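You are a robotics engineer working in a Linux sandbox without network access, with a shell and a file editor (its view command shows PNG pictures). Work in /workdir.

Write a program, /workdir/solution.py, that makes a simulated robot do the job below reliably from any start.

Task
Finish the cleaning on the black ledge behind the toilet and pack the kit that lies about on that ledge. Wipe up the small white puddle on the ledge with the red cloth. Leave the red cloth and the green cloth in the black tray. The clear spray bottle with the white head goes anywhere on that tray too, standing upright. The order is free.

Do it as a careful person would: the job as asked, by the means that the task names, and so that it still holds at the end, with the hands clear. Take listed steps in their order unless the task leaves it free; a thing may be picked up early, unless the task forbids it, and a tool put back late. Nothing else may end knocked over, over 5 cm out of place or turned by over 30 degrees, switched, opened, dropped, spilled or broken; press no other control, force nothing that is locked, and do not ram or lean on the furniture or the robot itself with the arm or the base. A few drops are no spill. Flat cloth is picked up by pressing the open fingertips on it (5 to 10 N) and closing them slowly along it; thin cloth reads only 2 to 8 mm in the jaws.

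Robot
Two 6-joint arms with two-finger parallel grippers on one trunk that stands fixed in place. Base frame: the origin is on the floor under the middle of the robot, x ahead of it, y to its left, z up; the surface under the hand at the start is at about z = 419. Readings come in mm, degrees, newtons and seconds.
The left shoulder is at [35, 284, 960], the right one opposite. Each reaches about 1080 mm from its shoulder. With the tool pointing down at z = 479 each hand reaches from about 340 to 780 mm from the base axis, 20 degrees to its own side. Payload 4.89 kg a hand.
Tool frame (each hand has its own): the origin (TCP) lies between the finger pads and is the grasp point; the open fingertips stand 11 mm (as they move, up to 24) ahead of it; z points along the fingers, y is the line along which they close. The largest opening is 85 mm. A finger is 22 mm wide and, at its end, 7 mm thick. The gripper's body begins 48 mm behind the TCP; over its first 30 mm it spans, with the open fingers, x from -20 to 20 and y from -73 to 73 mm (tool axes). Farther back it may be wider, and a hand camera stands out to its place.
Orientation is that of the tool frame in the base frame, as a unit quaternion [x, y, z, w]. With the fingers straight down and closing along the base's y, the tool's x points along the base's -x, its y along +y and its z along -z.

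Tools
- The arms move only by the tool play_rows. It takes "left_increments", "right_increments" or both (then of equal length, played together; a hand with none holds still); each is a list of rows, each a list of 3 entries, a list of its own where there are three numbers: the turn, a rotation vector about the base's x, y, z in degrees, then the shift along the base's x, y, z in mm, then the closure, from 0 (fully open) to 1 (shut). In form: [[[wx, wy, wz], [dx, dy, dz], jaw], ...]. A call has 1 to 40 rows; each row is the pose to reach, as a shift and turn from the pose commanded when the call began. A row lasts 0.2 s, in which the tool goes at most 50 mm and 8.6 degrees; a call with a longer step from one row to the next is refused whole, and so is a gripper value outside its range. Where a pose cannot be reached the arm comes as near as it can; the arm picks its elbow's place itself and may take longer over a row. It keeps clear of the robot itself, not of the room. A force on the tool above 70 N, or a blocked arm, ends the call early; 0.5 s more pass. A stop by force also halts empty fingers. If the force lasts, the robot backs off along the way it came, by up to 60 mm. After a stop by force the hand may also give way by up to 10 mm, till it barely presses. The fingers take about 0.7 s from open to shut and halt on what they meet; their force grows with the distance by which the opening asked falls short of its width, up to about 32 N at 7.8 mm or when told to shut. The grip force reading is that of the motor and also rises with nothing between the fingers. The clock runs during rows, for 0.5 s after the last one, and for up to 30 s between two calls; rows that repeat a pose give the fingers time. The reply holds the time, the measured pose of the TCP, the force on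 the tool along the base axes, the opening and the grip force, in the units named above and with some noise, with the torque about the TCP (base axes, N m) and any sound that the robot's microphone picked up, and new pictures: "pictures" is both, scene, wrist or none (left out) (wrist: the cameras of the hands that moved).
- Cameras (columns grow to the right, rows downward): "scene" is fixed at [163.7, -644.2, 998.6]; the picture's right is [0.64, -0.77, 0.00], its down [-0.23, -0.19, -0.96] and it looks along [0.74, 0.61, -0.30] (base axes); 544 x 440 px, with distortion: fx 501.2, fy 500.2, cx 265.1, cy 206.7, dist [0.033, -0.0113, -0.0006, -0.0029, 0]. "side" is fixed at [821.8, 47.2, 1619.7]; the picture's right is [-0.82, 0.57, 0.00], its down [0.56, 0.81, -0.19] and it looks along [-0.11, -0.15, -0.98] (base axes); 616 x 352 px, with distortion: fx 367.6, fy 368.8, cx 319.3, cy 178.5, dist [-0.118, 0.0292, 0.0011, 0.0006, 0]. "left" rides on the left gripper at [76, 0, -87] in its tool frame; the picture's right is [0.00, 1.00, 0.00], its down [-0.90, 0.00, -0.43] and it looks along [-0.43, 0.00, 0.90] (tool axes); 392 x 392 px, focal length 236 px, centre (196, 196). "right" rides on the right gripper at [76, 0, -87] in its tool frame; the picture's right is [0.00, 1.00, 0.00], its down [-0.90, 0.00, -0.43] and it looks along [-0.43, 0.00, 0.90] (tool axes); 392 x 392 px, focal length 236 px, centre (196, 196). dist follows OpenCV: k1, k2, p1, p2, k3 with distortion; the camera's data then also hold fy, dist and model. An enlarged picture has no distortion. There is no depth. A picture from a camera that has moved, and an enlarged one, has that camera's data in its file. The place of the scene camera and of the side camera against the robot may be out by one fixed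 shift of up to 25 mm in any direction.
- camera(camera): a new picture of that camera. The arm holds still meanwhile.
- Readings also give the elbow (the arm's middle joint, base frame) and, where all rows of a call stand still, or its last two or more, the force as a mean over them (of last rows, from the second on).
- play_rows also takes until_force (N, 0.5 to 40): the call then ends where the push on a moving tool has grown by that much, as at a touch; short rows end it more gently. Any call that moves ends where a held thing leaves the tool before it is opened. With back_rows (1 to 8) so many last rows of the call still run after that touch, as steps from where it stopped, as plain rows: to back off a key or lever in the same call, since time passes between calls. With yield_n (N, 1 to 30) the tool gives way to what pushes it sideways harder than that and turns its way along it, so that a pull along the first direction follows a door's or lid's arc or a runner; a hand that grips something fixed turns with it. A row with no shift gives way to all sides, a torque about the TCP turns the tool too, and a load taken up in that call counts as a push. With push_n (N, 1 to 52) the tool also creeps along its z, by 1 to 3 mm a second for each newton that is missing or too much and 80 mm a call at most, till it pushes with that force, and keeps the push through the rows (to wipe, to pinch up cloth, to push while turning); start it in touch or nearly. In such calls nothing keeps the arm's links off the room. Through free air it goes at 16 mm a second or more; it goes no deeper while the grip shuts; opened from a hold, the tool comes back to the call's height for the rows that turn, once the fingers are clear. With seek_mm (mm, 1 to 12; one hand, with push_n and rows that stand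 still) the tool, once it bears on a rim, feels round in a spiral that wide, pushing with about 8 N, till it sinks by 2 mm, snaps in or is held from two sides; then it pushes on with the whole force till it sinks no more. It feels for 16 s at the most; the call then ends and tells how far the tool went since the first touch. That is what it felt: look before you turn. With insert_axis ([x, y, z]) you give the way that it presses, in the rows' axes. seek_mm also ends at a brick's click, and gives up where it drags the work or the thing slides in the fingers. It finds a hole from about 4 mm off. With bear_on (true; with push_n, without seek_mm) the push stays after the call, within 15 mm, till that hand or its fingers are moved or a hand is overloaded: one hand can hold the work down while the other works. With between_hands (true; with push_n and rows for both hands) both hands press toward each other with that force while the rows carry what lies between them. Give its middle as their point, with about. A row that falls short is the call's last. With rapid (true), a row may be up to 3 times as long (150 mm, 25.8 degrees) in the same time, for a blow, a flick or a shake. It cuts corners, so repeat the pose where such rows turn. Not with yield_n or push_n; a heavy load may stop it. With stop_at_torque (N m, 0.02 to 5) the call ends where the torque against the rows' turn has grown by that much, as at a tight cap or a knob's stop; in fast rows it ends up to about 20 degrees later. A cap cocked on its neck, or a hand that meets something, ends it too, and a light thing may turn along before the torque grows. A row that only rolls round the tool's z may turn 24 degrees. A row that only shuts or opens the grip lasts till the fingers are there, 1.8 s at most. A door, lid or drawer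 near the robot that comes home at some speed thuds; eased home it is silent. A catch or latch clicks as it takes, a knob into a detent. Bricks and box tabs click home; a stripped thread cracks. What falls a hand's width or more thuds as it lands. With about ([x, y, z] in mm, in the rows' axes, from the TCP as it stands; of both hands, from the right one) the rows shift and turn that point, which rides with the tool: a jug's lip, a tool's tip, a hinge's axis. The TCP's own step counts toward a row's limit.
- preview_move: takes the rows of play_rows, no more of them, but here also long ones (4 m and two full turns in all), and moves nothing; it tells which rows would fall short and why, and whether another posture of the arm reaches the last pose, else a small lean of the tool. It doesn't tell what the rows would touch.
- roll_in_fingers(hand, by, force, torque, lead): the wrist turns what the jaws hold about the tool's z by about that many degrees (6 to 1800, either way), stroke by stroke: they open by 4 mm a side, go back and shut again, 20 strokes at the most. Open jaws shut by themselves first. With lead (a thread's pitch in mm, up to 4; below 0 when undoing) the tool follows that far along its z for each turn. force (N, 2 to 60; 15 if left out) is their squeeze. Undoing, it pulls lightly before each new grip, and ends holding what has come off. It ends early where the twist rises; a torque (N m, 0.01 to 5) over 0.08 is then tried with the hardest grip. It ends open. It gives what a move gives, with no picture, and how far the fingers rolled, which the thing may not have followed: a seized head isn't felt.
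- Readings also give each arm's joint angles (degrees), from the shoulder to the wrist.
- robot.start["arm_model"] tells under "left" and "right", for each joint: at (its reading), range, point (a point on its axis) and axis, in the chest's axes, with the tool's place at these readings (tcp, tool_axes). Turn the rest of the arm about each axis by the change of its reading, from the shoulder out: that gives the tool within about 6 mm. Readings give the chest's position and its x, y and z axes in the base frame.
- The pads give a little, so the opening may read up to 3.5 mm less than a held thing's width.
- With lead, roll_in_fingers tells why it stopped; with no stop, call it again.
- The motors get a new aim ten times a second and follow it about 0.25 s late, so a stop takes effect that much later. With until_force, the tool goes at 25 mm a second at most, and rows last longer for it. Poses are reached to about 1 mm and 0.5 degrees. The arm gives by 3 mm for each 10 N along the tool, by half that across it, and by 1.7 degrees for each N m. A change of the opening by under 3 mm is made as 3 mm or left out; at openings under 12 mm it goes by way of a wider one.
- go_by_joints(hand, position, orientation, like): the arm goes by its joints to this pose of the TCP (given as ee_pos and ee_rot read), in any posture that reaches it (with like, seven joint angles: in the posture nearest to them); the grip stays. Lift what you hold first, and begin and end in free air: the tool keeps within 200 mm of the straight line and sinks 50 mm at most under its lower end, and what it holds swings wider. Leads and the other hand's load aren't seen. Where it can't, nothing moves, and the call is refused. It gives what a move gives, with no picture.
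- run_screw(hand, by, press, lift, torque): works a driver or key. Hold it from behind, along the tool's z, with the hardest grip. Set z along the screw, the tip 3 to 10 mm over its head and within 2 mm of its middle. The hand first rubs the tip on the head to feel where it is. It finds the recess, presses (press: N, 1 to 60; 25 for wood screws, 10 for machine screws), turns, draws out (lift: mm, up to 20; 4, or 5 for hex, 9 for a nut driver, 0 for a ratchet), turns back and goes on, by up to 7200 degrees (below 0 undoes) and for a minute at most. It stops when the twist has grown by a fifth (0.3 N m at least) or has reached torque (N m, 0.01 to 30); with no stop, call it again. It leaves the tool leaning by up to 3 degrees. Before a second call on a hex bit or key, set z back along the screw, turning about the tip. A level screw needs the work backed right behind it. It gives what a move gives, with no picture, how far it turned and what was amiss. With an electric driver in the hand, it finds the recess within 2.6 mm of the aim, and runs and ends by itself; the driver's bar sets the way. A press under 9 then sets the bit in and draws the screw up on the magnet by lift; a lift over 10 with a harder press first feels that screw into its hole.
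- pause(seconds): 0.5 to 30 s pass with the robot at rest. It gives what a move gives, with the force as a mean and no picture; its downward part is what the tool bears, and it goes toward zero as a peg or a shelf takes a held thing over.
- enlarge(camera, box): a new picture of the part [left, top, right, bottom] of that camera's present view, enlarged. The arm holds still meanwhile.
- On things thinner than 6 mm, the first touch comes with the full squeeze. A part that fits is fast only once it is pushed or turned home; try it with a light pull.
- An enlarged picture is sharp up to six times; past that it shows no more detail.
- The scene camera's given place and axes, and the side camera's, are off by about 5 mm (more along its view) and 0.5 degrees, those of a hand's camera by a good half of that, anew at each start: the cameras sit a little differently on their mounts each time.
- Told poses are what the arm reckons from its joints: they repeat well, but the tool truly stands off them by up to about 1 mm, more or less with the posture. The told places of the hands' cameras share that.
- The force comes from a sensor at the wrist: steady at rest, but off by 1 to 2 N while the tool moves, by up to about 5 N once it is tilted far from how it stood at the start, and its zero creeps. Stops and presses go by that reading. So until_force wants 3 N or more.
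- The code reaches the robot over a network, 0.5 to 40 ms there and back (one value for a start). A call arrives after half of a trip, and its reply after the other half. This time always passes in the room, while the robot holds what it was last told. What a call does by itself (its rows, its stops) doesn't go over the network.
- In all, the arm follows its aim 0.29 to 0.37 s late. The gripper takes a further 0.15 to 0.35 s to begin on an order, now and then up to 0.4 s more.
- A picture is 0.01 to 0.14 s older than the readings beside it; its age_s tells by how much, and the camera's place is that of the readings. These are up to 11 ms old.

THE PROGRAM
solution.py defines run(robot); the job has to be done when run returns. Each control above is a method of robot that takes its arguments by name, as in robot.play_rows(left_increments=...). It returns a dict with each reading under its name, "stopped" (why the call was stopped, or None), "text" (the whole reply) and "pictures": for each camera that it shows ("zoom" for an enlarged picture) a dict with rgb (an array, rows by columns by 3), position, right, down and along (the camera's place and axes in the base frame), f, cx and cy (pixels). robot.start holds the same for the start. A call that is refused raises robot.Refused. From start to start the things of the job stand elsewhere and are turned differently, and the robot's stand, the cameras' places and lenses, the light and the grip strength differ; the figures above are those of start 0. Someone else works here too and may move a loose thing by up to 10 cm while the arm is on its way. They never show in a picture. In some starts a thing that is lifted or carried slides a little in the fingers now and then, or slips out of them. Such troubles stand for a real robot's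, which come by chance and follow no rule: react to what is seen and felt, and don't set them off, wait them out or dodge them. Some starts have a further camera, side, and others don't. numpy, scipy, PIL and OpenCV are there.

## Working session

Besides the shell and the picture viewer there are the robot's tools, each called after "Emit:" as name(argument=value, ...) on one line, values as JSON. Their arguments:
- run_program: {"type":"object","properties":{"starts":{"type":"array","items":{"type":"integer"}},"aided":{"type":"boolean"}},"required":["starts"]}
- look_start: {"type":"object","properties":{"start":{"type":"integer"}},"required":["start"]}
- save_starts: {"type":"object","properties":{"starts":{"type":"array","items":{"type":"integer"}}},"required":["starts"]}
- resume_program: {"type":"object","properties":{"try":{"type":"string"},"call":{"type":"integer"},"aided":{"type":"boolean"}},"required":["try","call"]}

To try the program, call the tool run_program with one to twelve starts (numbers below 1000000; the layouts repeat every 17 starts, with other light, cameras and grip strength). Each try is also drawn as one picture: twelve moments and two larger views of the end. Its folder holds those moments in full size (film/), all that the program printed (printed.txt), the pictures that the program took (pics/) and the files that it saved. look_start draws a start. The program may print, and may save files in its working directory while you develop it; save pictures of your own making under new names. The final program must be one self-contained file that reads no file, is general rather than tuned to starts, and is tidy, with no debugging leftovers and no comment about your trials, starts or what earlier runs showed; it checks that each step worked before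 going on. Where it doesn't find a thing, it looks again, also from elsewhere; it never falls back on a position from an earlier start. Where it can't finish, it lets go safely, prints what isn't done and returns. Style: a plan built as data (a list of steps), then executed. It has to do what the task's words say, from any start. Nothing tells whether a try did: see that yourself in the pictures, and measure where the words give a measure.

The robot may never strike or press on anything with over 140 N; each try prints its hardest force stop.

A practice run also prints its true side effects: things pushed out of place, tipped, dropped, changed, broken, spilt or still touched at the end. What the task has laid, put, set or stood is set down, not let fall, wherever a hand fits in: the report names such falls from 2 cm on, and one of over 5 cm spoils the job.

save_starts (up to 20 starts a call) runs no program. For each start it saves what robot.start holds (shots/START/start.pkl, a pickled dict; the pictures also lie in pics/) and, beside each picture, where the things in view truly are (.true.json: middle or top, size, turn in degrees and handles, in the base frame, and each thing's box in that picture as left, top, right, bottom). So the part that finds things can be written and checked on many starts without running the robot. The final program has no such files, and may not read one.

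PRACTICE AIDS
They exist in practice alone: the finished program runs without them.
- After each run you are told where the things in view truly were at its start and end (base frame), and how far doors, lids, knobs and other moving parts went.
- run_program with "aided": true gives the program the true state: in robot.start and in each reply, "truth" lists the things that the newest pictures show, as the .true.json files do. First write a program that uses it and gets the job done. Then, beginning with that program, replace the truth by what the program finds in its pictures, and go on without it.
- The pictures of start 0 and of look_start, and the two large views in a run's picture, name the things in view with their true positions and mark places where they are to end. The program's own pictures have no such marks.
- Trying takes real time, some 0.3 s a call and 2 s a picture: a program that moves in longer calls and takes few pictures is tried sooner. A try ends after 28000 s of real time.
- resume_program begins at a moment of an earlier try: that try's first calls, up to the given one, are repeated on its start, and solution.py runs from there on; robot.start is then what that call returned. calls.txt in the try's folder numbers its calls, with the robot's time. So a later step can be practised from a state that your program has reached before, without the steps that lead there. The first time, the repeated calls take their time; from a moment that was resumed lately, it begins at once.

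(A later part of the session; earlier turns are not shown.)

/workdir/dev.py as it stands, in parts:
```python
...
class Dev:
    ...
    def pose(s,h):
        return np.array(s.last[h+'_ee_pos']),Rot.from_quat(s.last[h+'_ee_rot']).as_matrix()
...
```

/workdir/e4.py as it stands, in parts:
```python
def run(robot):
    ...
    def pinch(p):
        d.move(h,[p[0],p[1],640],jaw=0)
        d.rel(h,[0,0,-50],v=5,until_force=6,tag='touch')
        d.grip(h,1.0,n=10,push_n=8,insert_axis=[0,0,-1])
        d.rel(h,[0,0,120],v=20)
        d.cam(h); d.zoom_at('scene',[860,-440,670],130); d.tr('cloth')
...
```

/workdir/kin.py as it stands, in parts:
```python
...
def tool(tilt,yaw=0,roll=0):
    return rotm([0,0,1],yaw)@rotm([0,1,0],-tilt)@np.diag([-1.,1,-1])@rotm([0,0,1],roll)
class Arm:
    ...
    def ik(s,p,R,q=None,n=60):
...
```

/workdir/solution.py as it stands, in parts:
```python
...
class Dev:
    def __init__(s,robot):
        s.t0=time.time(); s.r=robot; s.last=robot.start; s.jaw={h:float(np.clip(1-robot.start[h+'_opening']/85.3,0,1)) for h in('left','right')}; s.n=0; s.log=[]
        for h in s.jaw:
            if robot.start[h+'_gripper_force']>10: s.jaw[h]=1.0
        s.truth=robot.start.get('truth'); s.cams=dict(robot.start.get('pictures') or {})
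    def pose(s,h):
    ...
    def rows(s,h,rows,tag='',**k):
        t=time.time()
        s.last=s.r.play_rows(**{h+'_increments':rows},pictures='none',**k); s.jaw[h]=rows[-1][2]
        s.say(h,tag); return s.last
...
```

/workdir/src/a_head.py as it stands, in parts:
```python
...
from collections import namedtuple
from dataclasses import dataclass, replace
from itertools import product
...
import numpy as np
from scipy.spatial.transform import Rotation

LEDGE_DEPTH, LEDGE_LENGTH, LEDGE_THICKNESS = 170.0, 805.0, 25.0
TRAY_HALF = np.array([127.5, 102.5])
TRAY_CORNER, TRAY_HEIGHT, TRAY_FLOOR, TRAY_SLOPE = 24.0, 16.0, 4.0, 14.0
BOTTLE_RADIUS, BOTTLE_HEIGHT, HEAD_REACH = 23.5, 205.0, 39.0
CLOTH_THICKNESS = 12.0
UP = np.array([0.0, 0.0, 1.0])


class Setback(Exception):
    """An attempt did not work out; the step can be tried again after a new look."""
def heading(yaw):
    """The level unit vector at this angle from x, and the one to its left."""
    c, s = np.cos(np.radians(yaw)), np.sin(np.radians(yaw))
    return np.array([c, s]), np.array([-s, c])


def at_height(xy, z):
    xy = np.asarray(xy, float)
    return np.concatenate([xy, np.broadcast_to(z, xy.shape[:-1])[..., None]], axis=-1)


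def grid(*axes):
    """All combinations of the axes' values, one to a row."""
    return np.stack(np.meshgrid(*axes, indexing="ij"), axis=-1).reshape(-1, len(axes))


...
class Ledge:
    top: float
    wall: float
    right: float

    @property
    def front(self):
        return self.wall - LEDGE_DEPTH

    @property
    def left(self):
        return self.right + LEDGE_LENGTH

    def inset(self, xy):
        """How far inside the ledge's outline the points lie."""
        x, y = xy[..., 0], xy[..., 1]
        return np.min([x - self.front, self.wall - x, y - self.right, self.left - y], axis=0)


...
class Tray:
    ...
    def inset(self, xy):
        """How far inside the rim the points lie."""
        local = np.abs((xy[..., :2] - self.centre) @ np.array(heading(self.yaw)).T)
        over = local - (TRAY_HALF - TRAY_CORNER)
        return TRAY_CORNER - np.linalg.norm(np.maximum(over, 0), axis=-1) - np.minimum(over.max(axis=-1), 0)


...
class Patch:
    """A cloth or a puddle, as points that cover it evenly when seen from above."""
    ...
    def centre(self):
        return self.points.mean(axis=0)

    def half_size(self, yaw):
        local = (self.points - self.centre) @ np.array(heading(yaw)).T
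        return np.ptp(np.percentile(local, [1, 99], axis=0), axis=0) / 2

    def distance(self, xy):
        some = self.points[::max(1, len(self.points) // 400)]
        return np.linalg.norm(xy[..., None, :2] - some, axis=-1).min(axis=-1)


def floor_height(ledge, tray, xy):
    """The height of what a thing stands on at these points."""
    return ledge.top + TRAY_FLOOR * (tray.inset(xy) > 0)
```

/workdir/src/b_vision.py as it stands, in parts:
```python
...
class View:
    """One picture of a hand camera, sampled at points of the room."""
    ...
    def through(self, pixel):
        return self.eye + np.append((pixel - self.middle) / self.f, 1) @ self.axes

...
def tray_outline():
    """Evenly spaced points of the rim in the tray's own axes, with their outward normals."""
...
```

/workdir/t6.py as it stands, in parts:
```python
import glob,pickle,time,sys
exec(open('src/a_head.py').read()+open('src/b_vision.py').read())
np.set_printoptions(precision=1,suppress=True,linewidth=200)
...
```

```bash
cd /workdir && python3 - <<'E'
p='src/a_head.py'; s=open(p).read()
s=s.replace('170.0, 805.0, 25.0','170.0, 793.0, 25.0')
s=s.replace('''    def half_size(self, yaw):''','''    @property
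    def yaw(self):
        """How its sides are turned, within 45 degrees of the base's axes."""
        return (cv2.minAreaRect(self.points.astype(np.float32))[2] + 45) % 90 - 45

    @property
    def anchor(self):
        """Its near edge and its middle across, which a slanting view shows truly."""
        return np.array([np.percentile(self.points[:, 0], 3), self.centre[1]])

    def half_size(self, yaw):''')
s=s.replace('''    def distance(self, xy):
        some = self.points[::max(1, len(self.points) // 400)]
        return np.linalg.norm(xy[..., None, :2] - some, axis=-1).min(axis=-1)
''','''    def distance(self, xy):
        return cKDTree(self.points).query(xy[..., :2])[0]
''')
s=s.replace('from scipy.spatial.transform','from scipy.spatial import cKDTree\nfrom scipy.spatial.transform')
open(p,'w').write(s.rstrip('\n')+'\n\n')
E
cat > src/c_room.py <<'E'


# ---------------------------------------------------------------- reach and clearance
# A pose is (x, y, z, tilt, yaw): the fingers lean by tilt from straight down toward the heading yaw.

LEFT_SHOULDER = np.array([60.0, 420.0, 960.0])
ARM_REACH, ARM_OFFSET, WRIST_LINK, HAND_LENGTH = 807.0, 134.0, 100.0, 242.0
HAND_BALLS = np.array([  # tool x, y, z and radius: fingertips, knuckles, body and camera
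    (0, 46, 4, 14), (0, -46, 4, 14), (0, 52, -28, 18), (0, -52, -28, 18), (0, 52, -62, 23), (0, -52, -62, 23),
    (0, 0, -70, 30), (0, 0, -110, 42), (0, 0, -165, 42), (76, 0, -87, 28)], float)
WRIST_RADIUS = 50.0
CLOTH_TILTS, BOTTLE_TILT, YAWS = np.array([25, 30, 35, 40]), 60, np.arange(-40, 41, 8)
PINCH_LEAD, GRASP_HEIGHT, HEAP_HEIGHT = 14.0, 95.0, 55.0

Load = namedtuple("Load", "name shape hang origin")
Options = namedtuple("Options", "sides poses points cost")


def tool_axes(poses):
    """The tool's x, y and z, one to a row."""
    tilt, yaw = np.radians(poses[..., 3]), np.radians(poses[..., 4])
    across = np.stack([-np.sin(yaw), np.cos(yaw), 0 * yaw], axis=-1)
    along = np.stack([np.sin(tilt) * np.cos(yaw), np.sin(tilt) * np.sin(yaw), -np.cos(tilt)], axis=-1)
    return np.stack([np.cross(across, along), across, along], axis=-2)


def shifted(poses, x=0, y=0, z=0, yaw=0):
    return poses + np.array([x, y, z, 0, yaw])


def backed(poses, distance):
    """The poses drawn back along the fingers."""
    result = np.array(poses, float)
    result[..., :3] -= distance * tool_axes(result)[..., 2, :]
    return result


def footprint(poses, shape):
    """Where points given ahead and to the left of the hand lie at each pose."""
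    return poses[:, None, :2] + shape @ np.array(heading(poses[:, 4])).transpose(2, 0, 1)


def densify(waypoints, step, turn=6.0):
    """Poses along the waypoints, after the first, at most one step and one turn apart."""
    poses = []
    for a, b in zip(waypoints, waypoints[1:]):
        count = max(np.linalg.norm((b - a)[:3]) / step, np.linalg.norm((b - a)[3:]) / turn)
        poses += list(np.linspace(a, b, int(np.ceil(count)) + 1)[1:])
    return np.array(poses or [waypoints[-1]])


def arm_shape(side, poses):
    """Centres and radii of balls round the hand and wrist, and the reach that the arm has to spare."""
    axes = tool_axes(poses)
    wrist = poses[:, :3] - HAND_LENGTH * axes[:, 2]
    shoulder = LEFT_SHOULDER * [1, side, 1]
    x, y = (wrist - shoulder).T[:2]
    swing = np.arctan2(y, x) + side * np.arcsin(ARM_OFFSET / np.maximum(np.hypot(x, y), ARM_OFFSET))
    across = np.stack([-np.sin(swing), np.cos(swing), 0 * swing], axis=-1)
    link = np.cross(axes[:, 2], across)
    joint = wrist - WRIST_LINK * link / np.linalg.norm(link, axis=1, keepdims=True)
    spare = ARM_REACH - np.linalg.norm(joint + side * ARM_OFFSET * across - shoulder, axis=1)
    housings = np.stack([wrist] + [joint + side * out * across for out in (0, 70, 140)], axis=1)
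    centres = np.concatenate([poses[:, None, :3] + HAND_BALLS[:, :3] @ axes, housings], axis=1)
    return centres, np.append(HAND_BALLS[:, 3], [WRIST_RADIUS] * 4), spare


def beyond(*gaps):
    """The distance from a block, given the gaps to it along directions square to each other."""
    return np.sqrt(sum(np.maximum(gap, 0) ** 2 for gap in gaps))


def rectangle(half_size):
    return grid(np.linspace(-1, 1, 9), np.linspace(-1, 1, 9)) * half_size


def cheapest(options, group):
    """The cheapest feasible one of each group of options."""
    order = np.argsort(options.cost)
    order = order[np.isfinite(options.cost[order])]
    keep = order[np.unique(group[order], return_index=True)[1]]
    return Options(*(field[keep] for field in options))


class Room:
    """What has been seen of the room, and the choice of poses in it."""

    def __init__(self, ledge):
        self.ledge, self.tray, self.puddle = ledge, None, None
        self.things = {}  # a Patch for a cloth, the foot for the bottle; nothing for what is held or lost

    def cloths(self, but=None):
        return [thing for name, thing in self.things.items() if name not in (but, "bottle")]

    def floor(self, xy):
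        return floor_height(self.ledge, self.tray, xy)

    def ground(self, points):
        """The height of the highest thing under each set of points, the bottle aside."""
        height = np.where(self.tray.inset(points) > -45, TRAY_HEIGHT, 0)
        for cloth in self.cloths():
            height = np.where(cloth.distance(points) < 30, HEAP_HEIGHT, height)
        return self.ledge.top + height.max(axis=-1)

    def is_packed(self, name):
        thing = self.things.get(name)
        if thing is None:
            return False
        if name == "bottle":
            return self.tray.inset(thing) > BOTTLE_RADIUS
        return np.mean(self.tray.inset(thing.points) > -3) > 0.88

    def clearance(self, side, poses, load=None, mind_bottle=True):
        """How far the hand, wrist and load keep from the room at each pose; below zero out of reach."""
        centres, radii, spare = arm_shape(side, poses)
        x, y, z = np.moveaxis(centres, -1, 0)
        ledge = self.ledge
        gaps = [ledge.wall - x,
                z - (ledge.top - 50),                                                # toilet and hand spray
                beyond(ledge.front - x, y - ledge.left, z - ledge.top),
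                beyond(ledge.wall - 80 - x, ledge.top + 315 - z),                    # flush button
                y - (ledge.right - 205),                                             # side counter
                beyond(ledge.wall - 390 - x, ledge.left + 190 - y, z - ledge.top - 150),  # wash stand
                beyond(ledge.wall - 390 - x, ledge.left + 230 - y, z - ledge.top - 270)]  # basin
        if self.tray:
            gaps.append(beyond(-self.tray.inset(centres), z - ledge.top - TRAY_HEIGHT))
        foot = self.things.get("bottle") if mind_bottle else None
        if foot is not None:
            off_axis, height = np.hypot(x - foot[0], y - foot[1]), z - foot[2]
            gaps.append(beyond(off_axis - BOTTLE_RADIUS, height - HEAD_START))
            gaps.append(beyond(off_axis - HEAD_REACH, np.maximum(HEAD_START - height, height - BOTTLE_HEIGHT)))
        gap = (np.min(gaps, axis=0) - radii).min(axis=1)
        if load and foot is not None:
            hanging = footprint(poses, load.shape * [1, 0.6])
            gap = np.minimum(gap, np.linalg.norm(hanging - foot[:2], axis=-1).min(axis=1) - BOTTLE_RADIUS)
        return np.where(spare > 0, gap, spare - 1)

    def strain(self, side, name, poses):
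        """The cost of working on this thing at each pose; infinite where the hand can't."""
        if name == "bottle":
            stages = [poses, shifted(poses, z=30), backed(poses, 110)]
            cost = (poses[:, 4] / 40) ** 2
        else:
            stages = [poses, shifted(poses, z=70)]
            cost = ((poses[:, 3] - 27) / 12) ** 2
        gap = np.min([self.clearance(side, stage, mind_bottle=name != "bottle") for stage in stages], axis=0)
        return np.where(gap > 6, cost + np.maximum(1 - gap / 16, 0), np.inf)

    def grasp(self, side, name):
        """The best pose for taking the thing, or None. For a cloth it is a little above the pinch."""
        thing = self.things[name]
        if name == "bottle":
            poses = shifted(grid(*thing[:, None], [BOTTLE_TILT], YAWS), z=GRASP_HEIGHT)
            cost = 0
        else:
            poses = grid(np.arange(-24, 9, 8), np.arange(-32, 33, 8), [0], CLOTH_TILTS, YAWS)
            cost = (poses[:, :2] ** 2).sum(axis=1) / 20 ** 2 + ((poses[:, 4] - thing.yaw) / 20) ** 2
            poses[:, :2] += thing.centre - PINCH_LEAD * heading(poses[:, 4])[0].T
            poses[:, 2] = self.floor(poses) + 44
            # The fingers press on the cloth, so it needs the ledge under it there, and no other cloth on it.
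            cost += np.maximum(15 - self.ledge.inset(poses), 0) / 6 + thing.distance(poses) / 4
            for other in self.cloths(but=name):
                cost += np.maximum(50 - other.distance(poses), 0) / 10
        cost = cost + self.strain(side, name, poses)
        return poses[cost.argmin()] if np.isfinite(cost.min()) else None

    def load_at(self, name, pose):
        """What the hand will hold once it has gripped at this pose."""
        thing = self.things[name]
        if name == "bottle":
            return Load(name, np.zeros((1, 2)), pose[2] - thing[2], pose)
        half_size = thing.half_size(pose[4])
        middle = np.array(heading(pose[4])) @ (thing.centre - pose[:2])
        return Load(name, middle + rectangle(half_size * CLOTH_SHRINK), half_size[1] + abs(middle[1]) + 8, pose)

    def expected_load(self, name):
        thing = self.things[name]
        if name == "bottle":
            return self.load_at(name, np.array([*thing + GRASP_HEIGHT * UP, BOTTLE_TILT, 0]))
        return self.load_at(name, np.array([*thing.centre - PINCH_LEAD * heading(thing.yaw)[0], 0, 0, thing.yaw]))

    def layings(self, side, load, places):
        """All the ways of putting the load down with its middle at each place, and the place of each."""
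        bottle = load.name == "bottle"
        ways = grid(np.arange(len(places)), [BOTTLE_TILT] if bottle else CLOTH_TILTS, YAWS)
        place = ways[:, 0]
        poses = np.column_stack([places[place], np.zeros(len(ways)), ways[:, 1:]])
        poses = np.column_stack([footprint(poses, -load.shape.mean(axis=0)[None])[:, 0], poses[:, 2:]])
        poses[:, 2] = self.floor(places[place]) + (load.hang if bottle else max(44, load.hang / 2))
        cost = self.strain(side, load.name, poses)
        return Options(np.full(len(poses), side), poses, footprint(poses, load.shape), cost), place

    def tray_options(self, load, surcharges):
        """The best way to each place of the tray; surcharges has the added cost of each side that may be used."""
        tray, ledge = self.tray, self.ledge
        places = tray.centre + grid(np.arange(-80, 81, 10), np.arange(-60, 61, 10)) @ np.array(heading(tray.yaw))
        if load.name == "bottle":
            places = places[(tray.inset(places) > TRAY_SLOPE + BOTTLE_RADIUS + 4) & (ledge.inset(places) > 15)
                            & (places[:, 0] < ledge.wall - HEAD_REACH - 6)]
        else:
            places = places[tray.inset(places) > 45]
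        ways, groups = [], []
        for side, surcharge in surcharges.items():
            options, place = self.layings(side, load, places)
            outside = np.clip((8 - tray.inset(options.points)) / 16, 0, 1).mean(axis=1)
            ways.append(options._replace(cost=options.cost + surcharge + 30 * outside))
            groups.append(place)
        options = cheapest(Options(*map(np.concatenate, zip(*ways))), np.concatenate(groups))
        if not len(options.cost):
            raise Setback(f"no hand reaches the tray with the {NAMES[load.name]}")
        return options

    def packing(self, name, loads):
        """The side and pose for putting the thing in the tray so that all three fit.

        loads has a load and its surcharges for each thing that is still to be packed.
        """
        options = {}
        for other in NAMES:
            if other in loads:
                options[other] = self.tray_options(*loads[other])
            else:
                thing = self.things.get(other, np.full(3, 1e4))
                points = thing.points[::16] if isinstance(thing, Patch) else thing[None, :2]
                options[other] = Options(None, None, points[None], np.zeros(1))
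        feet = options["bottle"].points[:, 0]

        def crowding(cloth):
            gaps = np.array([np.linalg.norm(cloth.points - foot, axis=-1).min(axis=1) for foot in feet])
            return cloth.cost + (np.maximum(BOTTLE_RADIUS + 20 - gaps, 0) / 7) ** 2

        def bounds(cloth):
            local = cloth.points @ np.array(heading(self.tray.yaw)).T
            return [local.mean(axis=1) + sign * 1.6 * local.std(axis=1) for sign in (-1, 1)]

        (red_low, red_high), (low, high) = bounds(options["red"]), bounds(options["green"])
        shared = np.maximum(np.minimum(red_high[:, None], high) - np.maximum(red_low[:, None], low), 0).prod(axis=-1)
        total = (options["bottle"].cost[:, None, None] + crowding(options["red"])[:, :, None]
                 + crowding(options["green"])[:, None, :] + (shared / 6000) ** 2)
        best = dict(zip(("bottle", "red", "green"), np.unravel_index(total.argmin(), total.shape)))[name]
        return options[name].sides[best], options[name].poses[best]

    def relay(self, side, load):
        """The pose for putting the load down on a free part of the ledge that the other hand reaches too."""
        ledge = self.ledge
        places = grid(np.arange(ledge.front + 55, ledge.wall - 60, 10), np.arange(-150, 151, 10))
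        costs = []
        for arm in (-side, side):
            options, place = self.layings(arm, load, places)
            spread = load.name != "bottle"
            cost = options.cost + spread * (options.poses[:, 4] / 20) ** 2
            cost += 20 * np.mean(ledge.inset(options.points) < -5, axis=1)
            options = cheapest(options._replace(cost=cost), place)
            costs.append(options)
        theirs, mine = costs
        middles, reached = mine.points.mean(axis=1), theirs.points.mean(axis=1)
        if not len(middles) or not len(reached):
            raise Setback("no place on the ledge is within reach of both hands")
        apart = np.linalg.norm(middles[:, None] - reached, axis=-1)
        # The taker should still reach a thing that ends up a little off its place.
        slack = np.linalg.norm(middles[:, None] + [10, -15 * side] - reached, axis=-1)
        cost = mine.cost + (theirs.cost + apart).min(axis=1) + slack.min(axis=1) / 10
        gaps = [-self.tray.inset(mine.points)] + [cloth.distance(mine.points) for cloth in self.cloths()]
        if "bottle" in self.things:
            gaps.append(np.linalg.norm(mine.points - self.things["bottle"][:2], axis=-1) - BOTTLE_RADIUS)
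        room = np.min(gaps, axis=0).min(axis=1) - (not spread) * BOTTLE_RADIUS
        return mine.poses[(cost + (np.maximum(20 - room, 0) / 10) ** 2).argmin()]

    def route(self, side, start, goal, load, other):
        """Poses along the shortest clear way; a load is carried low. other is the other arm's shape."""
        def clearance(poses):
            centres, radii, _ = arm_shape(side, poses)
            apart = np.linalg.norm(centres[:, :, None] - other[0], axis=-1) - radii[:, None] - other[1]
            return np.minimum(self.clearance(side, poses, load), apart.min(axis=(1, 2)) - 20)

        ways = []
        for back, height, shares in product((0, 15, 30, 50, 80, 130, 200, 280), (0,) if load else (0, 130, 250),
                                            ((0, 1), (0.6, 1), (0.8, 1), (0, 0.4))):
            turns = [start + share * (goal - start) for share in shares]
            for turn in turns:
                turn[0] = min(turn[0], max(start[0], goal[0]) - back)
                turn[2] = max(turn[2], self.ledge.top + height)
            ways.append(np.array([start, *turns, goal]))
        margin = min(15, clearance(np.array([start, goal])).min() - 3)
        for way in sorted(ways, key=lambda way: np.linalg.norm(np.diff(way[:, :3], axis=0), axis=1).sum()):
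            poses = densify(way, (20 if load.name == "bottle" else 30) if load else 42)
            if clearance(densify(way, 15)).min() >= margin:
                if load:
                    lift = 10 if load.name == "bottle" else 15
                    poses[:, 2] = self.ground(footprint(poses, load.shape * [1, 0.6])) + load.hang + lift
                return poses
        raise Setback("no clear way for the hand")
E
python3 - <<'E'
p='/workdir/src/a_head.py'; s=open(p).read()
s=s.replace('BOTTLE_RADIUS, BOTTLE_HEIGHT, HEAD_REACH = 23.5, 205.0, 39.0','BOTTLE_RADIUS, BOTTLE_HEIGHT, HEAD_START, HEAD_REACH = 23.5, 205.0, 150.0, 39.0')
s=s.replace('CLOTH_THICKNESS = 12.0','CLOTH_THICKNESS = 12.0\nCLOTH_SHRINK = np.array([0.95, 0.88])  # what is left of its size along and across a pinch\nNAMES = {"red": "red cloth", "green": "green cloth", "bottle": "spray bottle"}')
open(p,'w').write(s)
E
cat > t8.py <<'E'
import glob,pickle,time,sys
exec(''.join(open(f'src/{n}.py').read() for n in('a_head','b_vision','c_room')))
import kin
st=pickle.load(open('shots/0/start.pkl','rb'))
rng=np.random.default_rng(0); err=[]
for h,s in(('left',1),('right',-1)):
    a=kin.Arm(st,h)
    for i in range(150):
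        p=np.array([rng.uniform(600,1000),rng.uniform(-200,200),rng.uniform(600,850),rng.uniform(10,60),rng.uniform(-40,40)])
        q,ok=a.ik(p[:3],kin.tool(p[3],p[4])); c,r,sp=arm_shape(s,p[None])
        assert np.allclose(tool_axes(p).T,kin.tool(p[3],p[4]))
        if ok:
            D=np.sqrt(425**2+392**2+2*425*392*np.cos(np.radians(q[2]))); err.append(ARM_REACH-sp[0]-D)
        elif sp[0]>-8: print('miss',p,sp,q)
print(np.mean(err),np.std(err),np.abs(err).max())
E
python3 t8.py
```

```text
0.09607900299809899 0.134926748947413 0.44751463791976676
```

```bash
cd /workdir && python3 - <<'E'
p='src/c_room.py'; s=open(p).read()
s=s.replace('''grid(np.arange(-24, 9, 8), np.arange(-32, 33, 8), [0]''','''grid(np.arange(-24, 49, 8), np.arange(-32, 33, 8), [0]''')
s=s.replace('''            cost += np.maximum(15 - self.ledge.inset(poses), 0) / 6 + thing.distance(poses) / 4
''','''            cost += np.where(self.ledge.inset(poses) > 12, thing.distance(poses) / 4, np.inf)
''')
s=s.replace('''    def route(self''','''    def wiping(self, side):
        """The two ends of a stroke across the puddle, first the roomier one, and what falls short of ideal."""
        puddle = self.puddle
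        half = puddle.half_size(0)[1] + 22
        runs = np.linspace(-half, half, 13)
        best = None, np.inf
        for lead, tilt, yaw in product((10, 22, 34), CLOTH_TILTS, YAWS):
            line = grid([puddle.centre[0] - lead], puddle.centre[1] + runs, [self.ledge.top + 44], [tilt], [yaw])
            cost = self.strain(side, "red", shifted(line, x=WIPE_SHIFT))
            free = np.isfinite(cost) & (self.tray.inset(line) < -52) & (self.ledge.inset(line) > 20)
            for cloth in self.cloths(but="red"):
                free &= cloth.distance(line) > 60
            if free.sum() > 3:
                total = cost[free].max() + (np.count_nonzero(~free) / 2) ** 2 + (lead / 25) ** 2 + (yaw / 40) ** 2
                if total < best[1]:
                    ends = line[free][[0, -1]]
                    best = ends[::-1] if runs[free][-1] > -runs[free][0] + 1 else ends, total
        return best

    def route(self''')
s=s.replace('''PINCH_LEAD, GRASP_HEIGHT, HEAP_HEIGHT = 14.0, 95.0, 55.0''','''PINCH_LEAD, GRASP_HEIGHT, HEAP_HEIGHT, WIPE_SHIFT = 14.0, 95.0, 55.0, 10.0''')
open(p,'w').write(s)
E
cat > src/d_job.py <<'E'


# ---------------------------------------------------------------- moving

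class Hand:
    """One arm with its gripper, its camera and what it holds."""

    def __init__(self, robot, side):
        self.robot, self.side, self.name = robot, side, "left" if side > 0 else "right"
        self.jaw, self.load = 0.0, None
        self.read(robot.start)

    def read(self, reply):
        self.turn = Rotation.from_quat(reply[f"{self.name}_ee_rot"])
        _, across, along = self.turn.as_matrix().T
        yaw = np.degrees(np.arctan2(-across[0], across[1]))
        tilt = np.degrees(np.arctan2(along[:2] @ heading(yaw)[0], -along[2]))
        self.pose = np.array([*reply[f"{self.name}_ee_pos"], tilt, yaw])
        self.opening = reply[f"{self.name}_opening"]

    def look(self):
        return View(self.robot.camera(camera=self.name)["pictures"][self.name])

    def play(self, rows, **options):
        """Play the rows; returns why they were cut short, if they were."""
        try:
            reply = self.robot.play_rows(**{f"{self.name}_increments": rows}, pictures="none", **options)
        except self.robot.Refused as refusal:
            raise Setback(f"a move was refused: {refusal}") from refusal
        self.read(reply)
        return reply["stopped"]

    def rows_to(self, poses):
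        turns = Rotation.from_matrix(tool_axes(poses).transpose(0, 2, 1)) * self.turn.inv()
        return [[turn.tolist(), (pose[:3] - self.pose[:3]).tolist(), self.jaw]
                for turn, pose in zip(turns.as_rotvec(degrees=True), poses)]

    def has_grip(self):
        return self.opening > (30 if self.load.name == "bottle" else 1.5)

    def move(self, *waypoints, step=46, **options):
        """Go through the waypoints, by at most one step in a row."""
        poses = np.vstack([densify([self.pose, *waypoints], step, 7.5), waypoints[-1]])
        for part in np.array_split(poses, -(-len(poses) // 40)):
            stopped = self.play(self.rows_to(part), **options)
            if self.load and not self.has_grip():
                raise Setback(f"the {NAMES[self.load.name]} slipped out of the fingers")
            if stopped:
                raise Setback(f"the {self.name} hand was stopped: {stopped}")
        if np.linalg.norm((self.pose - waypoints[-1])[:2]) > 10:
            raise Setback(f"the {self.name} hand fell short of its aim")

    def feel_down(self, depth, force):
        """Sink slowly by at most depth; tells whether something was met."""
        return bool(self.play(self.rows_to(densify([self.pose, shifted(self.pose, z=-depth)], 5)), until_force=force))

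    def grip(self, jaw, rows=1, **options):
        jaws, self.jaw = np.linspace(self.jaw, jaw, rows + 1)[1:], jaw
        self.play([[[0, 0, 0], [0, 0, 0], float(value)] for value in jaws], **options)


def pressing(force):
    return {"push_n": force, "insert_axis": [0, 0, -1]}


# ---------------------------------------------------------------- the work

class Job:
    """The skills. Each one looks before it acts and raises Setback when its check fails."""

    def __init__(self, robot):
        self.hands = {side: Hand(robot, side) for side in (1, -1)}
        self.room, self.wipes, self.dry = None, 0, False

    def holder(self, name):
        return next((hand for hand in self.hands.values() if hand.load and hand.load.name == name), None)

    def travel(self, hand, goal):
        other = self.hands[-hand.side]
        centres, radii, _ = arm_shape(other.side, other.pose[None])
        hand.move(*self.room.route(hand.side, hand.pose, np.array(goal, float), hand.load, (centres[0], radii)))

    def stand_by(self, hand, y):
        """Draw an empty hand back to its own side, out of the way of work at y and facing it."""
        ledge = self.room.ledge
        aside = np.clip(y + 250, 200, ledge.left + 140) if hand.side > 0 else np.clip(y - 280, ledge.right + 120, -120)
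        goal = np.array([ledge.front - 180, aside, ledge.top + 270, 28, -28 * hand.side])
        if not hand.load and np.abs(hand.pose - goal).max() > 20:
            self.travel(hand, goal)

    def make_way(self, hand, y):
        if hand.side * (hand.pose[1] - y) < 260 or hand.pose[0] > self.room.ledge.front - 100:
            self.stand_by(hand, y)

    # -------- finding

    def look(self, y, slanting=False):
        """A view of the ledge about y, from above or from in front, by the nearest empty hand."""
        ledge = self.room.ledge
        hand = max((hand for hand in self.hands.values() if not hand.load), key=lambda hand: hand.side * y)
        other = self.hands[-hand.side]
        if other.load:
            y = hand.side * max(hand.side * y, hand.side * other.pose[1] + 230, -50)
        self.make_way(other, y)
        y = np.clip(y, ledge.right + 60, ledge.left + 60)
        self.travel(hand, (ledge.front - 200, y, ledge.top + 270, 30, 0) if slanting
                    else (ledge.front - 10, y, ledge.top + 250, 10, 0))
        return hand.look()

    def viewpoints(self, *first):
        """Where to look: first where the thing is expected, then all along the ledge."""
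        return [*first, *np.linspace(self.room.ledge.left - 90, self.room.ledge.right + 90, 4)]

    def locate_ledge(self):
        for hand in self.hands.values():
            hand.move(shifted(hand.pose, x=min(0, 560 - hand.pose[0])), np.array([560, 300 * hand.side, 870, 30, 0]))
        for side, y, tilt in ((-1, -250, 30), (-1, -170, 36), (-1, -380, 24), (1, 170, 30)):
            hand, views = self.hands[side], []
            for shift in (90, -90):
                hand.move(np.array([560, y + side * shift, 870, tilt, 0]))
                views.append(hand.look())
            ledge = find_ledge(views)
            if ledge:
                self.room = Room(ledge)
                return
            hand.move(np.array([560, 300 * side, 870, 30, 0]))
        raise Setback("the ledge with the red cloth was not found")

    def locate_tray(self):
        room = self.room
        for y in self.viewpoints(*room.tray.centre[1:] if room.tray else []):
            view = self.look(y)
            tray, score = fit_tray(view, room.ledge)
            if score > 15 and abs(tray.centre[1] - y) > 60:
                tray, score = fit_tray(self.look(tray.centre[1]), room.ledge)
            if score > 24:
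                room.tray = tray
                return
        raise Setback("the tray was not found")

    def locate(self, name):
        room, known = self.room, self.room.things.get(name)
        expected = [] if known is None else [(known if name == "bottle" else known.centre)[1]]
        for y in self.viewpoints(*expected) if expected else self.viewpoints()[::-1]:
            if name == "bottle":
                thing = find_bottle([self.look(y, slanting=True)], room.ledge, room.tray)
                if thing is not None and expected and np.linalg.norm(thing - known) < 15:
                    thing = known
            else:
                thing, whole = find_cloth(self.look(y), room.ledge, name)
                if thing and (not whole or abs(thing.centre[1] - y) > 70):
                    thing, _ = find_cloth(self.look(thing.centre[1]), room.ledge, name)
            if thing is not None:
                room.things[name] = thing
                return
        room.things.pop(name, None)
        raise Setback(f"the {NAMES[name]} was not found{' standing' * (name == 'bottle')} on the ledge or the tray")

    def locate_puddle(self):
        room = self.room
        for y in self.viewpoints((room.things["red"].centre[1] + room.tray.centre[1]) / 2):
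            puddle = find_puddle(self.look(y), room.ledge)
            if puddle:
                room.puddle = puddle
                return
        raise Setback("the puddle was not found")

    def survey(self, _):
        if not self.room:
            self.locate_ledge()
        self.locate_tray()
        for name in ("green", "bottle", "red"):
            self.locate(name)

    # -------- taking and putting

    def grasp_pose(self, hand, name):
        pose = self.room.grasp(hand.side, name)
        if pose is None:
            raise Setback(f"the {hand.name} hand can't get at the {NAMES[name]}")
        return pose

    def pinch(self, hand, name):
        room, pose = self.room, self.grasp_pose(hand, name)
        self.travel(hand, shifted(pose, x=-20, z=70))
        seen, _ = find_cloth(hand.look(), room.ledge, name)
        if seen is None or np.linalg.norm(seen.anchor - room.things[name].anchor) > 18:
            raise Setback(f"the {NAMES[name]} is no longer where it was")
        hand.move(shifted(pose, z=40), shifted(pose, z=5), step=25)
        if not hand.feel_down(60, 6):
            raise Setback(f"nothing was felt where the {NAMES[name]} should be")
        hand.grip(1.0, 11, **pressing(8))
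        return pose

    def clasp(self, hand, name):
        room, views = self.room, []
        for turn, distance in ((30 * hand.side, 150), (0, 110)):
            pose = self.grasp_pose(hand, name)
            self.travel(hand, backed(shifted(pose, yaw=np.clip(turn, -40 - pose[4], 40 - pose[4])), distance))
            views.append(hand.look())
            before, foot = room.things[name], find_bottle(views[-1:], room.ledge, room.tray, pose)
            if foot is None:
                raise Setback("the bottle is no longer where it was")
            room.things[name] = foot
        if np.linalg.norm(foot - before) > 14:
            raise Setback("the bottle is no longer where it was")
        foot = find_bottle(views, room.ledge, room.tray, pose)
        if foot is not None:
            room.things[name] = foot
        pose = self.grasp_pose(hand, name)
        hand.move(backed(pose, 70), pose, step=20)
        hand.grip(1.0, 6)
        return pose

    def take(self, hand, name):
        """Grip the thing and lift it just clear."""
        room, other = self.room, self.hands[-hand.side]
        self.make_way(other, self.grasp_pose(hand, name)[1])
        pose = self.clasp(hand, name) if name == "bottle" else self.pinch(hand, name)
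        hand.load = room.load_at(name, pose)
        del room.things[name]
        if not hand.has_grip():
            raise Setback(f"the fingers closed without the {NAMES[name]}")
        hand.move(np.array([*pose[:2], room.floor(pose) + hand.load.hang + 12, *pose[3:]]), step=20)

    def release(self, hand):
        """Open the fingers and draw them away, noting where the load should now be."""
        room, load, hand.load = self.room, hand.load, None
        points = footprint(hand.pose[None], load.shape)[0]
        if load.name == "bottle":
            room.things[load.name] = at_height(points[0], room.floor(points[0]))
            hand.grip(0.0, 5)
            hand.move(backed(hand.pose, 110), step=25)
        else:
            room.things[load.name] = Patch(points)
            hand.grip(0.5, 4)
            hand.move(shifted(hand.pose, x=-20, z=70), step=20)
            hand.grip(0.0)

    def set_down(self, hand, pose):
        """Lower the load from right over its place, and let go."""
        if hand.load.name == "bottle":
            if not hand.feel_down(hand.pose[2] - pose[2] + 15, 4):
                raise Setback("nothing was felt under the bottle")
        else:
            hand.move(shifted(pose, z=30), step=15)
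            hand.feel_down(30, 3)
        self.release(hand)

    def hold_with(self, hand, name):
        """Get the thing into this hand, by way of the ledge if only the other one has it or reaches it."""
        room, other = self.room, self.hands[-hand.side]
        if self.holder(name) is hand:
            return
        if not self.holder(name) and room.grasp(hand.side, name) is None:
            self.take(other, name)
        if self.holder(name):
            pose = room.relay(other.side, other.load)
            self.make_way(hand, pose[1])
            self.travel(other, pose)
            self.set_down(other, pose)
            self.locate(name)
        self.take(hand, name)

    def surcharges(self, name):
        """For each side, the cost of getting the thing into that hand."""
        holder = self.holder(name)
        return {side: 0 if (holder.side == side if holder else self.room.grasp(side, name) is not None) else RELAY_COST
                for side in self.hands}

    # -------- the steps

    def wipe(self, name):
        room = self.room
        if not self.holder(name):
            self.locate(name)
        if not room.puddle:
            self.locate_puddle()
        plans = {side: room.wiping(side) for side in self.hands}
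        surcharges = self.surcharges(name)
        side = min(plans, key=lambda side: plans[side][1] + surcharges[side] * 4 * (self.wipes == 0))
        hand, ends = self.hands[side], plans[side][0]
        if ends is None:
            raise Setback("there is no room to wipe the puddle")
        self.hold_with(hand, name)
        self.make_way(self.hands[-side], room.puddle.centre[1])
        self.travel(hand, ends[0])
        hand.move(ends[0], step=20)
        if not hand.feel_down(45, 4):
            raise Setback("the ledge was not felt under the cloth")
        ends[:, 2] = hand.pose[2]
        strokes = [shifted(ends[end], x=x * WIPE_SHIFT) for x, end in ((0, 1), (1, 1), (1, 0), (-1, 0), (-1, 1), (0, 0))]
        hand.move(*strokes, step=12, **pressing(6))
        self.wipes += 1
        hand.move(shifted(hand.pose, z=hand.load.hang), step=20)
        self.travel(hand, hand.load.origin)
        self.dry = liquid_left(self.look(room.puddle.centre[1]), room.ledge, room.puddle) < 25
        if not self.dry:
            raise Setback("some of the puddle is left")

    def check_tray(self, hand):
        """Make sure, with this hand's camera, that the tray has stayed in its place."""
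        view, known = hand.look(), self.room.tray
        tray, score = fit_tray(view, self.room.ledge)
        stayed = tray_scores(view, self.room.ledge, grid(*known.centre[:, None] + [-5, 0, 5], [known.yaw]), 4).max()
        if np.linalg.norm(tray.centre - known.centre) > 18 and score > max(stayed + 8, 20):
            raise Setback("the tray is no longer where it was")

    def pack(self, name):
        room = self.room
        self.locate_tray()
        if not self.holder(name):
            self.locate(name)
            if room.is_packed(name):
                return
        loads = {other: (self.holder(other).load if self.holder(other) else room.expected_load(other),
                         self.surcharges(other))
                 for other in NAMES if self.holder(other) or other in room.things and not room.is_packed(other)}
        hand = self.hands[room.packing(name, loads)[0]]
        self.hold_with(hand, name)
        _, pose = room.packing(name, {**loads, name: (hand.load, {hand.side: 0})})
        self.stand_by(self.hands[-hand.side], room.tray.centre[1])
        self.travel(hand, pose)
        self.check_tray(self.hands[-hand.side])
        self.set_down(hand, pose)
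        self.locate(name)
        if not room.is_packed(name):
            raise Setback(f"the {NAMES[name]} did not end up within the tray")

    def review(self):
        """Look at everything once more, since things may have been moved meanwhile."""
        for look_again in [self.locate_tray] + [partial(self.locate, name) for name in NAMES]:
            attempt(look_again)

    def recover(self):
        """After a setback: open a hand that holds nothing, and take a load back to where it came from."""
        for hand in self.hands.values():
            if hand.load and hand.has_grip():
                self.travel(hand, hand.load.origin)
            elif hand.load:
                self.release(hand)
            elif hand.jaw:
                hand.grip(0.0)

    def put_back(self):
        for hand in self.hands.values():
            if hand.load:
                origin = hand.load.origin
                self.travel(hand, origin)
                self.set_down(hand, origin)

    def withdraw(self):
        for hand in self.hands.values():
            self.stand_by(hand, 0)


def attempt(action):
    """Run the action and tell whether it went through."""
    try:
        action()
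        return True
    except Setback as setback:
        print(f"  setback: {setback}")
        return False


Step = namedtuple("Step", "aim thing act is_done")

PLAN = [
    Step("find the ledge and the tray", None, Job.survey, lambda job, _: job.room and job.room.tray),
    Step("wipe up the puddle with the red cloth", "red", Job.wipe, lambda job, _: job.dry),
    Step("lay the red cloth in the tray", "red", Job.pack, lambda job, name: job.room.is_packed(name)),
    Step("stand the spray bottle on the tray", "bottle", Job.pack, lambda job, name: job.room.is_packed(name)),
    Step("lay the green cloth in the tray", "green", Job.pack, lambda job, name: job.room.is_packed(name)),
]
ROUNDS, ATTEMPTS, RELAY_COST = 2, 5, 2.0


def carry_out(job, step):
    for _ in range(ATTEMPTS):
        if step.is_done(job, step.thing):
            return
        print(step.aim)
        if not attempt(partial(step.act, job, step.thing)) and job.room:
            attempt(job.recover) or attempt(job.recover)
    if not step.is_done(job, step.thing):
        attempt(job.put_back)


def run(robot):
    job = Job(robot)
    carry_out(job, PLAN[0])
    if not PLAN[0].is_done(job, None):
        print("NOT DONE: nothing, since the ledge and the tray were not found")
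        return
    for _ in range(ROUNDS):
        for step in PLAN[1:]:
            carry_out(job, step)
        job.review()
        undone = [step.aim for step in PLAN if not step.is_done(job, step.thing)]
        if not undone:
            break
    attempt(job.put_back)
    attempt(job.withdraw)
    print("NOT DONE: " + "; ".join(undone) if undone else "All done.")
E
sed -i 's/^from dataclasses import dataclass, replace/from dataclasses import dataclass\nfrom functools import partial/' src/a_head.py
cat > build.sh <<'E'
#!/bin/bash
# ./build.sh [extra.py]
cd /workdir; cat src/a_head.py src/b_vision.py src/c_room.py src/d_job.py > final.py
cat final.py $1 > solution.py
E
chmod +x build.sh
cat > fake.py <<'E'
import glob,pickle,time,sys
exec(''.join(open(f'src/{n}.py').read() for n in('a_head','b_vision','c_room','d_job')))
np.set_printoptions(precision=0,suppress=True,linewidth=200)
LAY={0:((0,0),(835,182),-95),1:((50,0),(864,159),-98),2:((-50,50),(769,242),79),3:((100,100),(919,270),-2),4:((50,100),(869,223),-103),5:((-50,50),(775,221),-101),6:((100,100),(921,206),179),7:((50,0),(892,117),-90),8:((50,0),(885,105),-94),9:((0,50),(816,199),-106),10:((50,50),(882,170),-97),11:((50,100),(879,224),96),13:((100,-50),(909,47),-95),14:((100,50),(923,169),97),15:((0,0),(843,109),90),16:((100,150),(925,266),95)}
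def rect(c,h,yaw):
    return np.array(c)+grid(np.arange(-h[0],h[0],3.),np.arange(-h[1],h[1],3.))@np.array(heading(yaw))
class W: pass
class FakeView:
    def __init__(s,h): s.eye=h.pose[:3]
class Robot:
    class Refused(Exception): pass
    def __init__(s):
        s.p={'left':np.array([580,190,900.]),'right':np.array([580,-300,870.])}; s.R={h:Rotation.from_quat([0,1,0,0]) for h in s.p}; s.o={h:85 for h in s.p}; s.t=0; s.tc=0; s.start=s.rep(None); s.held={}
    def rep(s,stop):
        d={'stopped':stop}
        for h in s.p: d.update({h+'_ee_pos':s.p[h].tolist(),h+'_ee_rot':s.R[h].as_quat(),h+'_opening':s.o[h]})
        return d
    def play_rows(s,pictures,until_force=None,push_n=None,insert_axis=None,**k):
        (h,rows),=k.items(); h=h.split('_')[0]; assert len(rows)<=40
        w=np.array([[0,0,0]]+[r[0] for r in rows]); d=np.array([[0,0,0]]+[r[1] for r in rows])
        assert np.linalg.norm(np.diff(d,axis=0),axis=1).max()<=50 and np.linalg.norm(np.diff(w,axis=0),axis=1).max()<8.6
        s.t+=.5+.2*len(rows); s.tc+=(.5+.2*len(rows))*any(n!='bottle' for n,_ in s.held.values())
        s.p[h]=s.p[h]+d[-1]*(0.5 if until_force else 1); s.R[h]=Rotation.from_rotvec(w[-1],degrees=True)*s.R[h]; j=rows[-1][2]
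        a=s.R[h].as_matrix()[:,1]; yaw=np.degrees(np.arctan2(-a[0],a[1])); M=np.array(heading(yaw)); p=s.p[h][:2]
        if j==1 and h not in s.held:
            n=min(W.things,key=lambda n:np.linalg.norm(W.things[n].mean(0)-p)); s.held[h]=(n,(W.things.pop(n)-p)@M.T); s.o[h]=45 if n=='bottle' else 12
            W.log.append(f'{h[0]}-take {n} {s.p[h][:2]-W.o} y{yaw:.0f} t{np.degrees(np.arccos(-s.R[h].as_matrix()[2,2])):.0f}')
        if j<1 and h in s.held:
            n,P=s.held.pop(h); c=P.mean(0); W.things[n]=p+(c+(P-c)*[.97,.9])@M; s.o[h]=85
            W.log.append(f'{h[0]}-put {s.p[h][:2]-W.o} y{yaw:.0f} t{np.degrees(np.arccos(-s.R[h].as_matrix()[2,2])):.0f}')
        if push_n and j==1 and d.any(): W.log.append(f'wipe x{p[0]-W.o[0]-856:.0f} y{p[1]+d[:,1].min()-W.o[1]+109:.0f}..{p[1]+d[:,1].max()-W.o[1]+109:.0f} yaw{yaw:.0f}')
        return s.rep('touch' if until_force else None)
Hand.look=lambda s:FakeView(s)
find_ledge=lambda v:W.ledge
fit_tray=lambda v,l:(W.tray,40)
tray_scores=lambda *a:np.array([40])
find_cloth=lambda v,l,n:(Patch(W.things[n]),True)
find_puddle=lambda v,l:W.puddle
liquid_left=lambda *a:0
find_bottle=lambda v,l,t,near=None:at_height(W.things['bottle'][0],floor_height(l,t,W.things['bottle'][0]))
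def setup(k,rng=None):
    o,c,yaw=LAY[k]; o=np.array(o,float); W.o=o; W.log=[]
    W.ledge=Ledge(589,942+o[0],-548+o[1]); W.tray=Tray(np.array(c,float),yaw); W.puddle=Patch(rect(o+(856,-109),(30,30),0))
    W.things={'red':rect(o+(860,-241),(68,68),9),'green':rect(o+(864,-463),(68,100),0),'bottle':(o+(870,-335))[None]}
def draw():
    im=np.full((330,420,3),255,np.uint8); f=lambda P:tuple(np.int32([W.ledge.left+130-P[1],W.ledge.wall+20-P[0]]).tolist())
    cv2.rectangle(im,f((W.ledge.wall,W.ledge.left)),f((W.ledge.front,W.ledge.right)),(200,200,200),-1)
    for P in W.tray.centre+tray_outline()[0]@np.array(heading(W.tray.yaw)): cv2.circle(im,f(P),2,(0,0,0),-1)
    for n,col in(('red',(0,0,255)),('green',(0,160,0))):
        for P in W.things.get(n,[]): cv2.circle(im,f(P),0,col,-1)
    cv2.circle(im,f(W.things['bottle'][0]),23,(255,0,0),2); return im
if __name__=='__main__':
    import builtins; ims=[]
    for k in map(int,sys.argv[1:]) if sys.argv[1:] else LAY:
        setup(k); r=Robot(); out=[]; t=time.time()
        print=lambda s:out.append(s) if 'setback' in s or 'DONE' in s else 0
        run(r); builtins.print(k,f'sim {r.t:.0f} held {r.tc:.0f} cpu {time.time()-t:.1f}',' | '.join(W.log),out[:4])
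        im=draw(); cv2.putText(im,str(k),(5,300),0,1,(0,0,0),2); ims.append(im)
    while len(ims)%4: ims.append(ims[0]*0)
    cv2.imwrite('v/a.png',np.vstack([np.hstack(ims[i:i+4]) for i in range(0,len(ims),4)]))
E
python3 fake.py
```

```text
Traceback (most recent call last):
  File "/workdir/fake.py", line 57, in <module>
    run(r); builtins.print(k,f'sim {r.t:.0f} held {r.tc:.0f} cpu {time.time()-t:.1f}',' | '.join(W.log),out[:4])
    ~~~^^^
  File "<string>", line 1045, in run
  File "<string>", line 1031, in carry_out
  File "<string>", line 1007, in attempt
  File "<string>", line 927, in wipe
  File "<string>", line 915, in surcharges
  File "<string>", line 494, in grasp
numpy._core._exceptions._UFuncOutputCastingError: Cannot cast ufunc 'add' output from dtype('float64') to dtype('int64') with casting rule 'same_kind'
```

```bash
cd /workdir && wc -l src/* && sed -i 's/axis=-1).reshape(-1, len(axes))$/axis=-1).reshape(-1, len(axes)).astype(float)/' src/a_head.py && sed -i 's/place = ways\[:, 0\]$/place = ways[:, 0].astype(int)/' src/c_room.py && python3 fake.py
```

```text
  108 src/a_head.py
  228 src/b_vision.py
  311 src/c_room.py
  405 src/d_job.py
 1052 total
0 sim 145 held 47 cpu 2.7 r-take red [ 838. -234.] y-0 t30 | wipe x-12 y-52..49 yaw-0 | r-put [825. 219.] y24 t30 | r-take bottle [ 870. -335.] y-0 t60 | r-put [888.  97.] y-0 t60 | r-take green [ 850. -464.] y-0 t25 | r-put [780. 168.] y-8 t25 []
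1 sim 144 held 46 cpu 2.7 r-take red [ 838. -234.] y-0 t30 | wipe x-12 y-52..49 yaw-0 | r-put [807. 192.] y32 t30 | r-take bottle [ 870. -335.] y0 t60 | r-put [862.  71.] y0 t60 | r-take green [ 850. -464.] y-0 t25 | r-put [758. 149.] y-16 t25 []
2 sim 143 held 47 cpu 2.6 l-take red [ 838. -234.] y0 t30 | wipe x-12 y-52..49 yaw0 | l-put [828. 248.] y-8 t25 | l-take bottle [ 870. -335.] y-40 t60 | l-put [863. 102.] y0 t60 | r-take green [ 850. -464.] y-0 t25 | r-put [762. 184.] y-16 t25 []
3 sim 204 held 61 cpu 3.1 r-take red [ 838. -234.] y-0 t30 | wipe x-12 y-52..49 yaw24 | r-put [ 815. -152.] y-0 t25 | l-take red [ 815. -162.] y8 t30 | l-put [846. 129.] y-0 t25 | r-take bottle [ 870. -335.] y0 t60 | r-put [ 827. -190.] y0 t60 | l-take bottle [ 827. -190.] y-0 t60 | l-put [881. 228.] y-0 t60 | r-take green [ 850. -464.] y-0 t25 | r-put [ 823. -140.] y-0 t25 | l-take green [ 815. -140.] y0 t25 | l-put [747. 182.] y-0 t25 []
4 sim 143 held 45 cpu 2.7 l-take red [ 838. -232.] y-8 t30 | wipe x-12 y-52..41 yaw-0 | l-put [829. 180.] y-16 t25 | r-take bottle [ 870. -335.] y-0 t60 | r-put [859.  32.] y8 t60 | r-take green [ 850. -464.] y-0 t25 | r-put [750. 107.] y-8 t30 []
5 sim 144 held 46 cpu 2.7 l-take red [ 838. -234.] y0 t30 | wipe x-12 y-52..49 yaw0 | l-put [835. 230.] y-16 t25 | r-take bottle [ 870. -335.] y-0 t60 | r-put [869.  81.] y-0 t60 | r-take green [ 850. -464.] y-0 t25 | r-put [768. 163.] y-16 t25 []
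6 sim 202 held 61 cpu 3.0 r-take red [ 838. -234.] y-0 t30 | wipe x-12 y-52..49 yaw24 | r-put [ 815. -152.] y-0 t25 | l-take red [ 815. -162.] y8 t30 | l-put [848.  66.] y-0 t25 | r-take bottle [ 870. -335.] y0 t60 | r-put [ 827. -190.] y0 t60 | l-take bottle [ 827. -190.] y-0 t60 | l-put [892. 165.] y-0 t60 | r-take green [ 850. -464.] y-0 t25 | r-put [ 823. -140.] y-0 t25 | l-take green [ 815. -140.] y0 t25 | l-put [749. 117.] y-0 t25 []
7 sim 162 held 52 cpu 2.9 r-take red [ 838. -234.] y-0 t30 | wipe x-12 y-52..41 yaw-0 | r-put [799. 172.] y8 t30 | r-take bottle [ 870. -335.] y0 t60 | r-put [792.  37.] y0 t60 | r-take green [ 850. -464.] y-0 t25 | r-put [ 823. -120.] y-0 t25 | l-take green [ 815. -120.] y0 t30 | l-put [850. 157.] y-0 t25 []
8 sim 141 held 44 cpu 2.7 r-take red [ 838. -234.] y-0 t30 | wipe x-12 y-52..32 yaw-0 | r-put [825. 149.] y8 t30 | r-take bottle [ 870. -335.] y0 t60 | r-put [890.  31.] y0 t60 | r-take green [ 850. -464.] y-0 t25 | r-put [779.  80.] y-8 t25 []
9 sim 144 held 46 cpu 2.7 l-take red [ 838. -226.] y0 t30 | wipe x-12 y-52..49 yaw0 | l-put [832. 213.] y-16 t25 | r-take bottle [ 870. -335.] y-0 t60 | r-put [852.  56.] y-0 t60 | r-take green [ 850. -464.] y-0 t25 | r-put [759. 146.] y-24 t25 []
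10 sim 142 held 45 cpu 2.7 r-take red [ 838. -234.] y-0 t30 | wipe x-12 y-52..41 yaw-0 | r-put [824. 141.] y40 t35 | r-take bottle [ 870. -335.] y-0 t60 | r-put [882.  33.] y-0 t60 | r-take green [ 850. -464.] y-0 t25 | r-put [776. 109.] y-16 t25 []
11 sim 208 held 47 cpu 5.2 l-take red [ 838. -232.] y-8 t30 | wipe x-12 y-52..49 yaw-8 | l-put [830.  80.] y8 t25 | r-take bottle [ 870. -335.] y-0 t60 | r-put [ 827. -250.] y-0 t60 | r-take green [ 850. -464.] y-0 t25 | r-put [785. 125.] y24 t35 ['  setback: no clear way for the hand', '  setback: no clear way for the hand', '  setback: no clear way for the hand', '  setback: no clear way for the hand']
13 sim 142 held 44 cpu 2.6 r-take red [ 838. -234.] y-0 t30 | wipe x-24 y-52..24 yaw-0 | r-put [810. 150.] y8 t30 | r-take bottle [ 870. -335.] y0 t60 | r-put [862.  12.] y0 t60 | r-take green [ 850. -464.] y0 t25 | r-put [754.  83.] y-8 t25 []
14 sim 162 held 45 cpu 2.7 r-take red [ 838. -234.] y-0 t30 | wipe x-12 y-52..49 yaw-0 | r-put [816.  69.] y24 t35 | r-take bottle [ 870. -335.] y-0 t60 | r-put [ 827. -140.] y-0 t60 | l-take bottle [ 827. -140.] y-0 t60 | l-put [873. 206.] y-0 t60 | r-take green [ 850. -464.] y-0 t25 | r-put [778. 130.] y24 t35 []
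15 sim 142 held 45 cpu 2.8 r-take red [ 838. -234.] y-0 t30 | wipe x-12 y-52..32 yaw-0 | r-put [841. 167.] y-0 t25 | r-take bottle [ 870. -335.] y0 t60 | r-put [893.  29.] y0 t60 | r-take green [ 850. -464.] y-0 t25 | r-put [789. 121.] y-8 t25 []
16 sim 174 held 50 cpu 3.1 l-take red [ 830. -232.] y-8 t35 | wipe x-12 y-52..41 yaw-0 | l-put [809. 169.] y8 t25 | r-take bottle [ 870. -335.] y-0 t60 | r-put [ 827. -240.] y-0 t60 | l-take bottle [ 827. -240.] y-0 t60 | l-put [892.  42.] y-0 t60 | r-take green [ 850. -464.] y-0 t25 | r-put [ 823. -190.] y-0 t25 | l-take green [ 815. -190.] y0 t25 | l-put [766.  83.] y-0 t25 []
```

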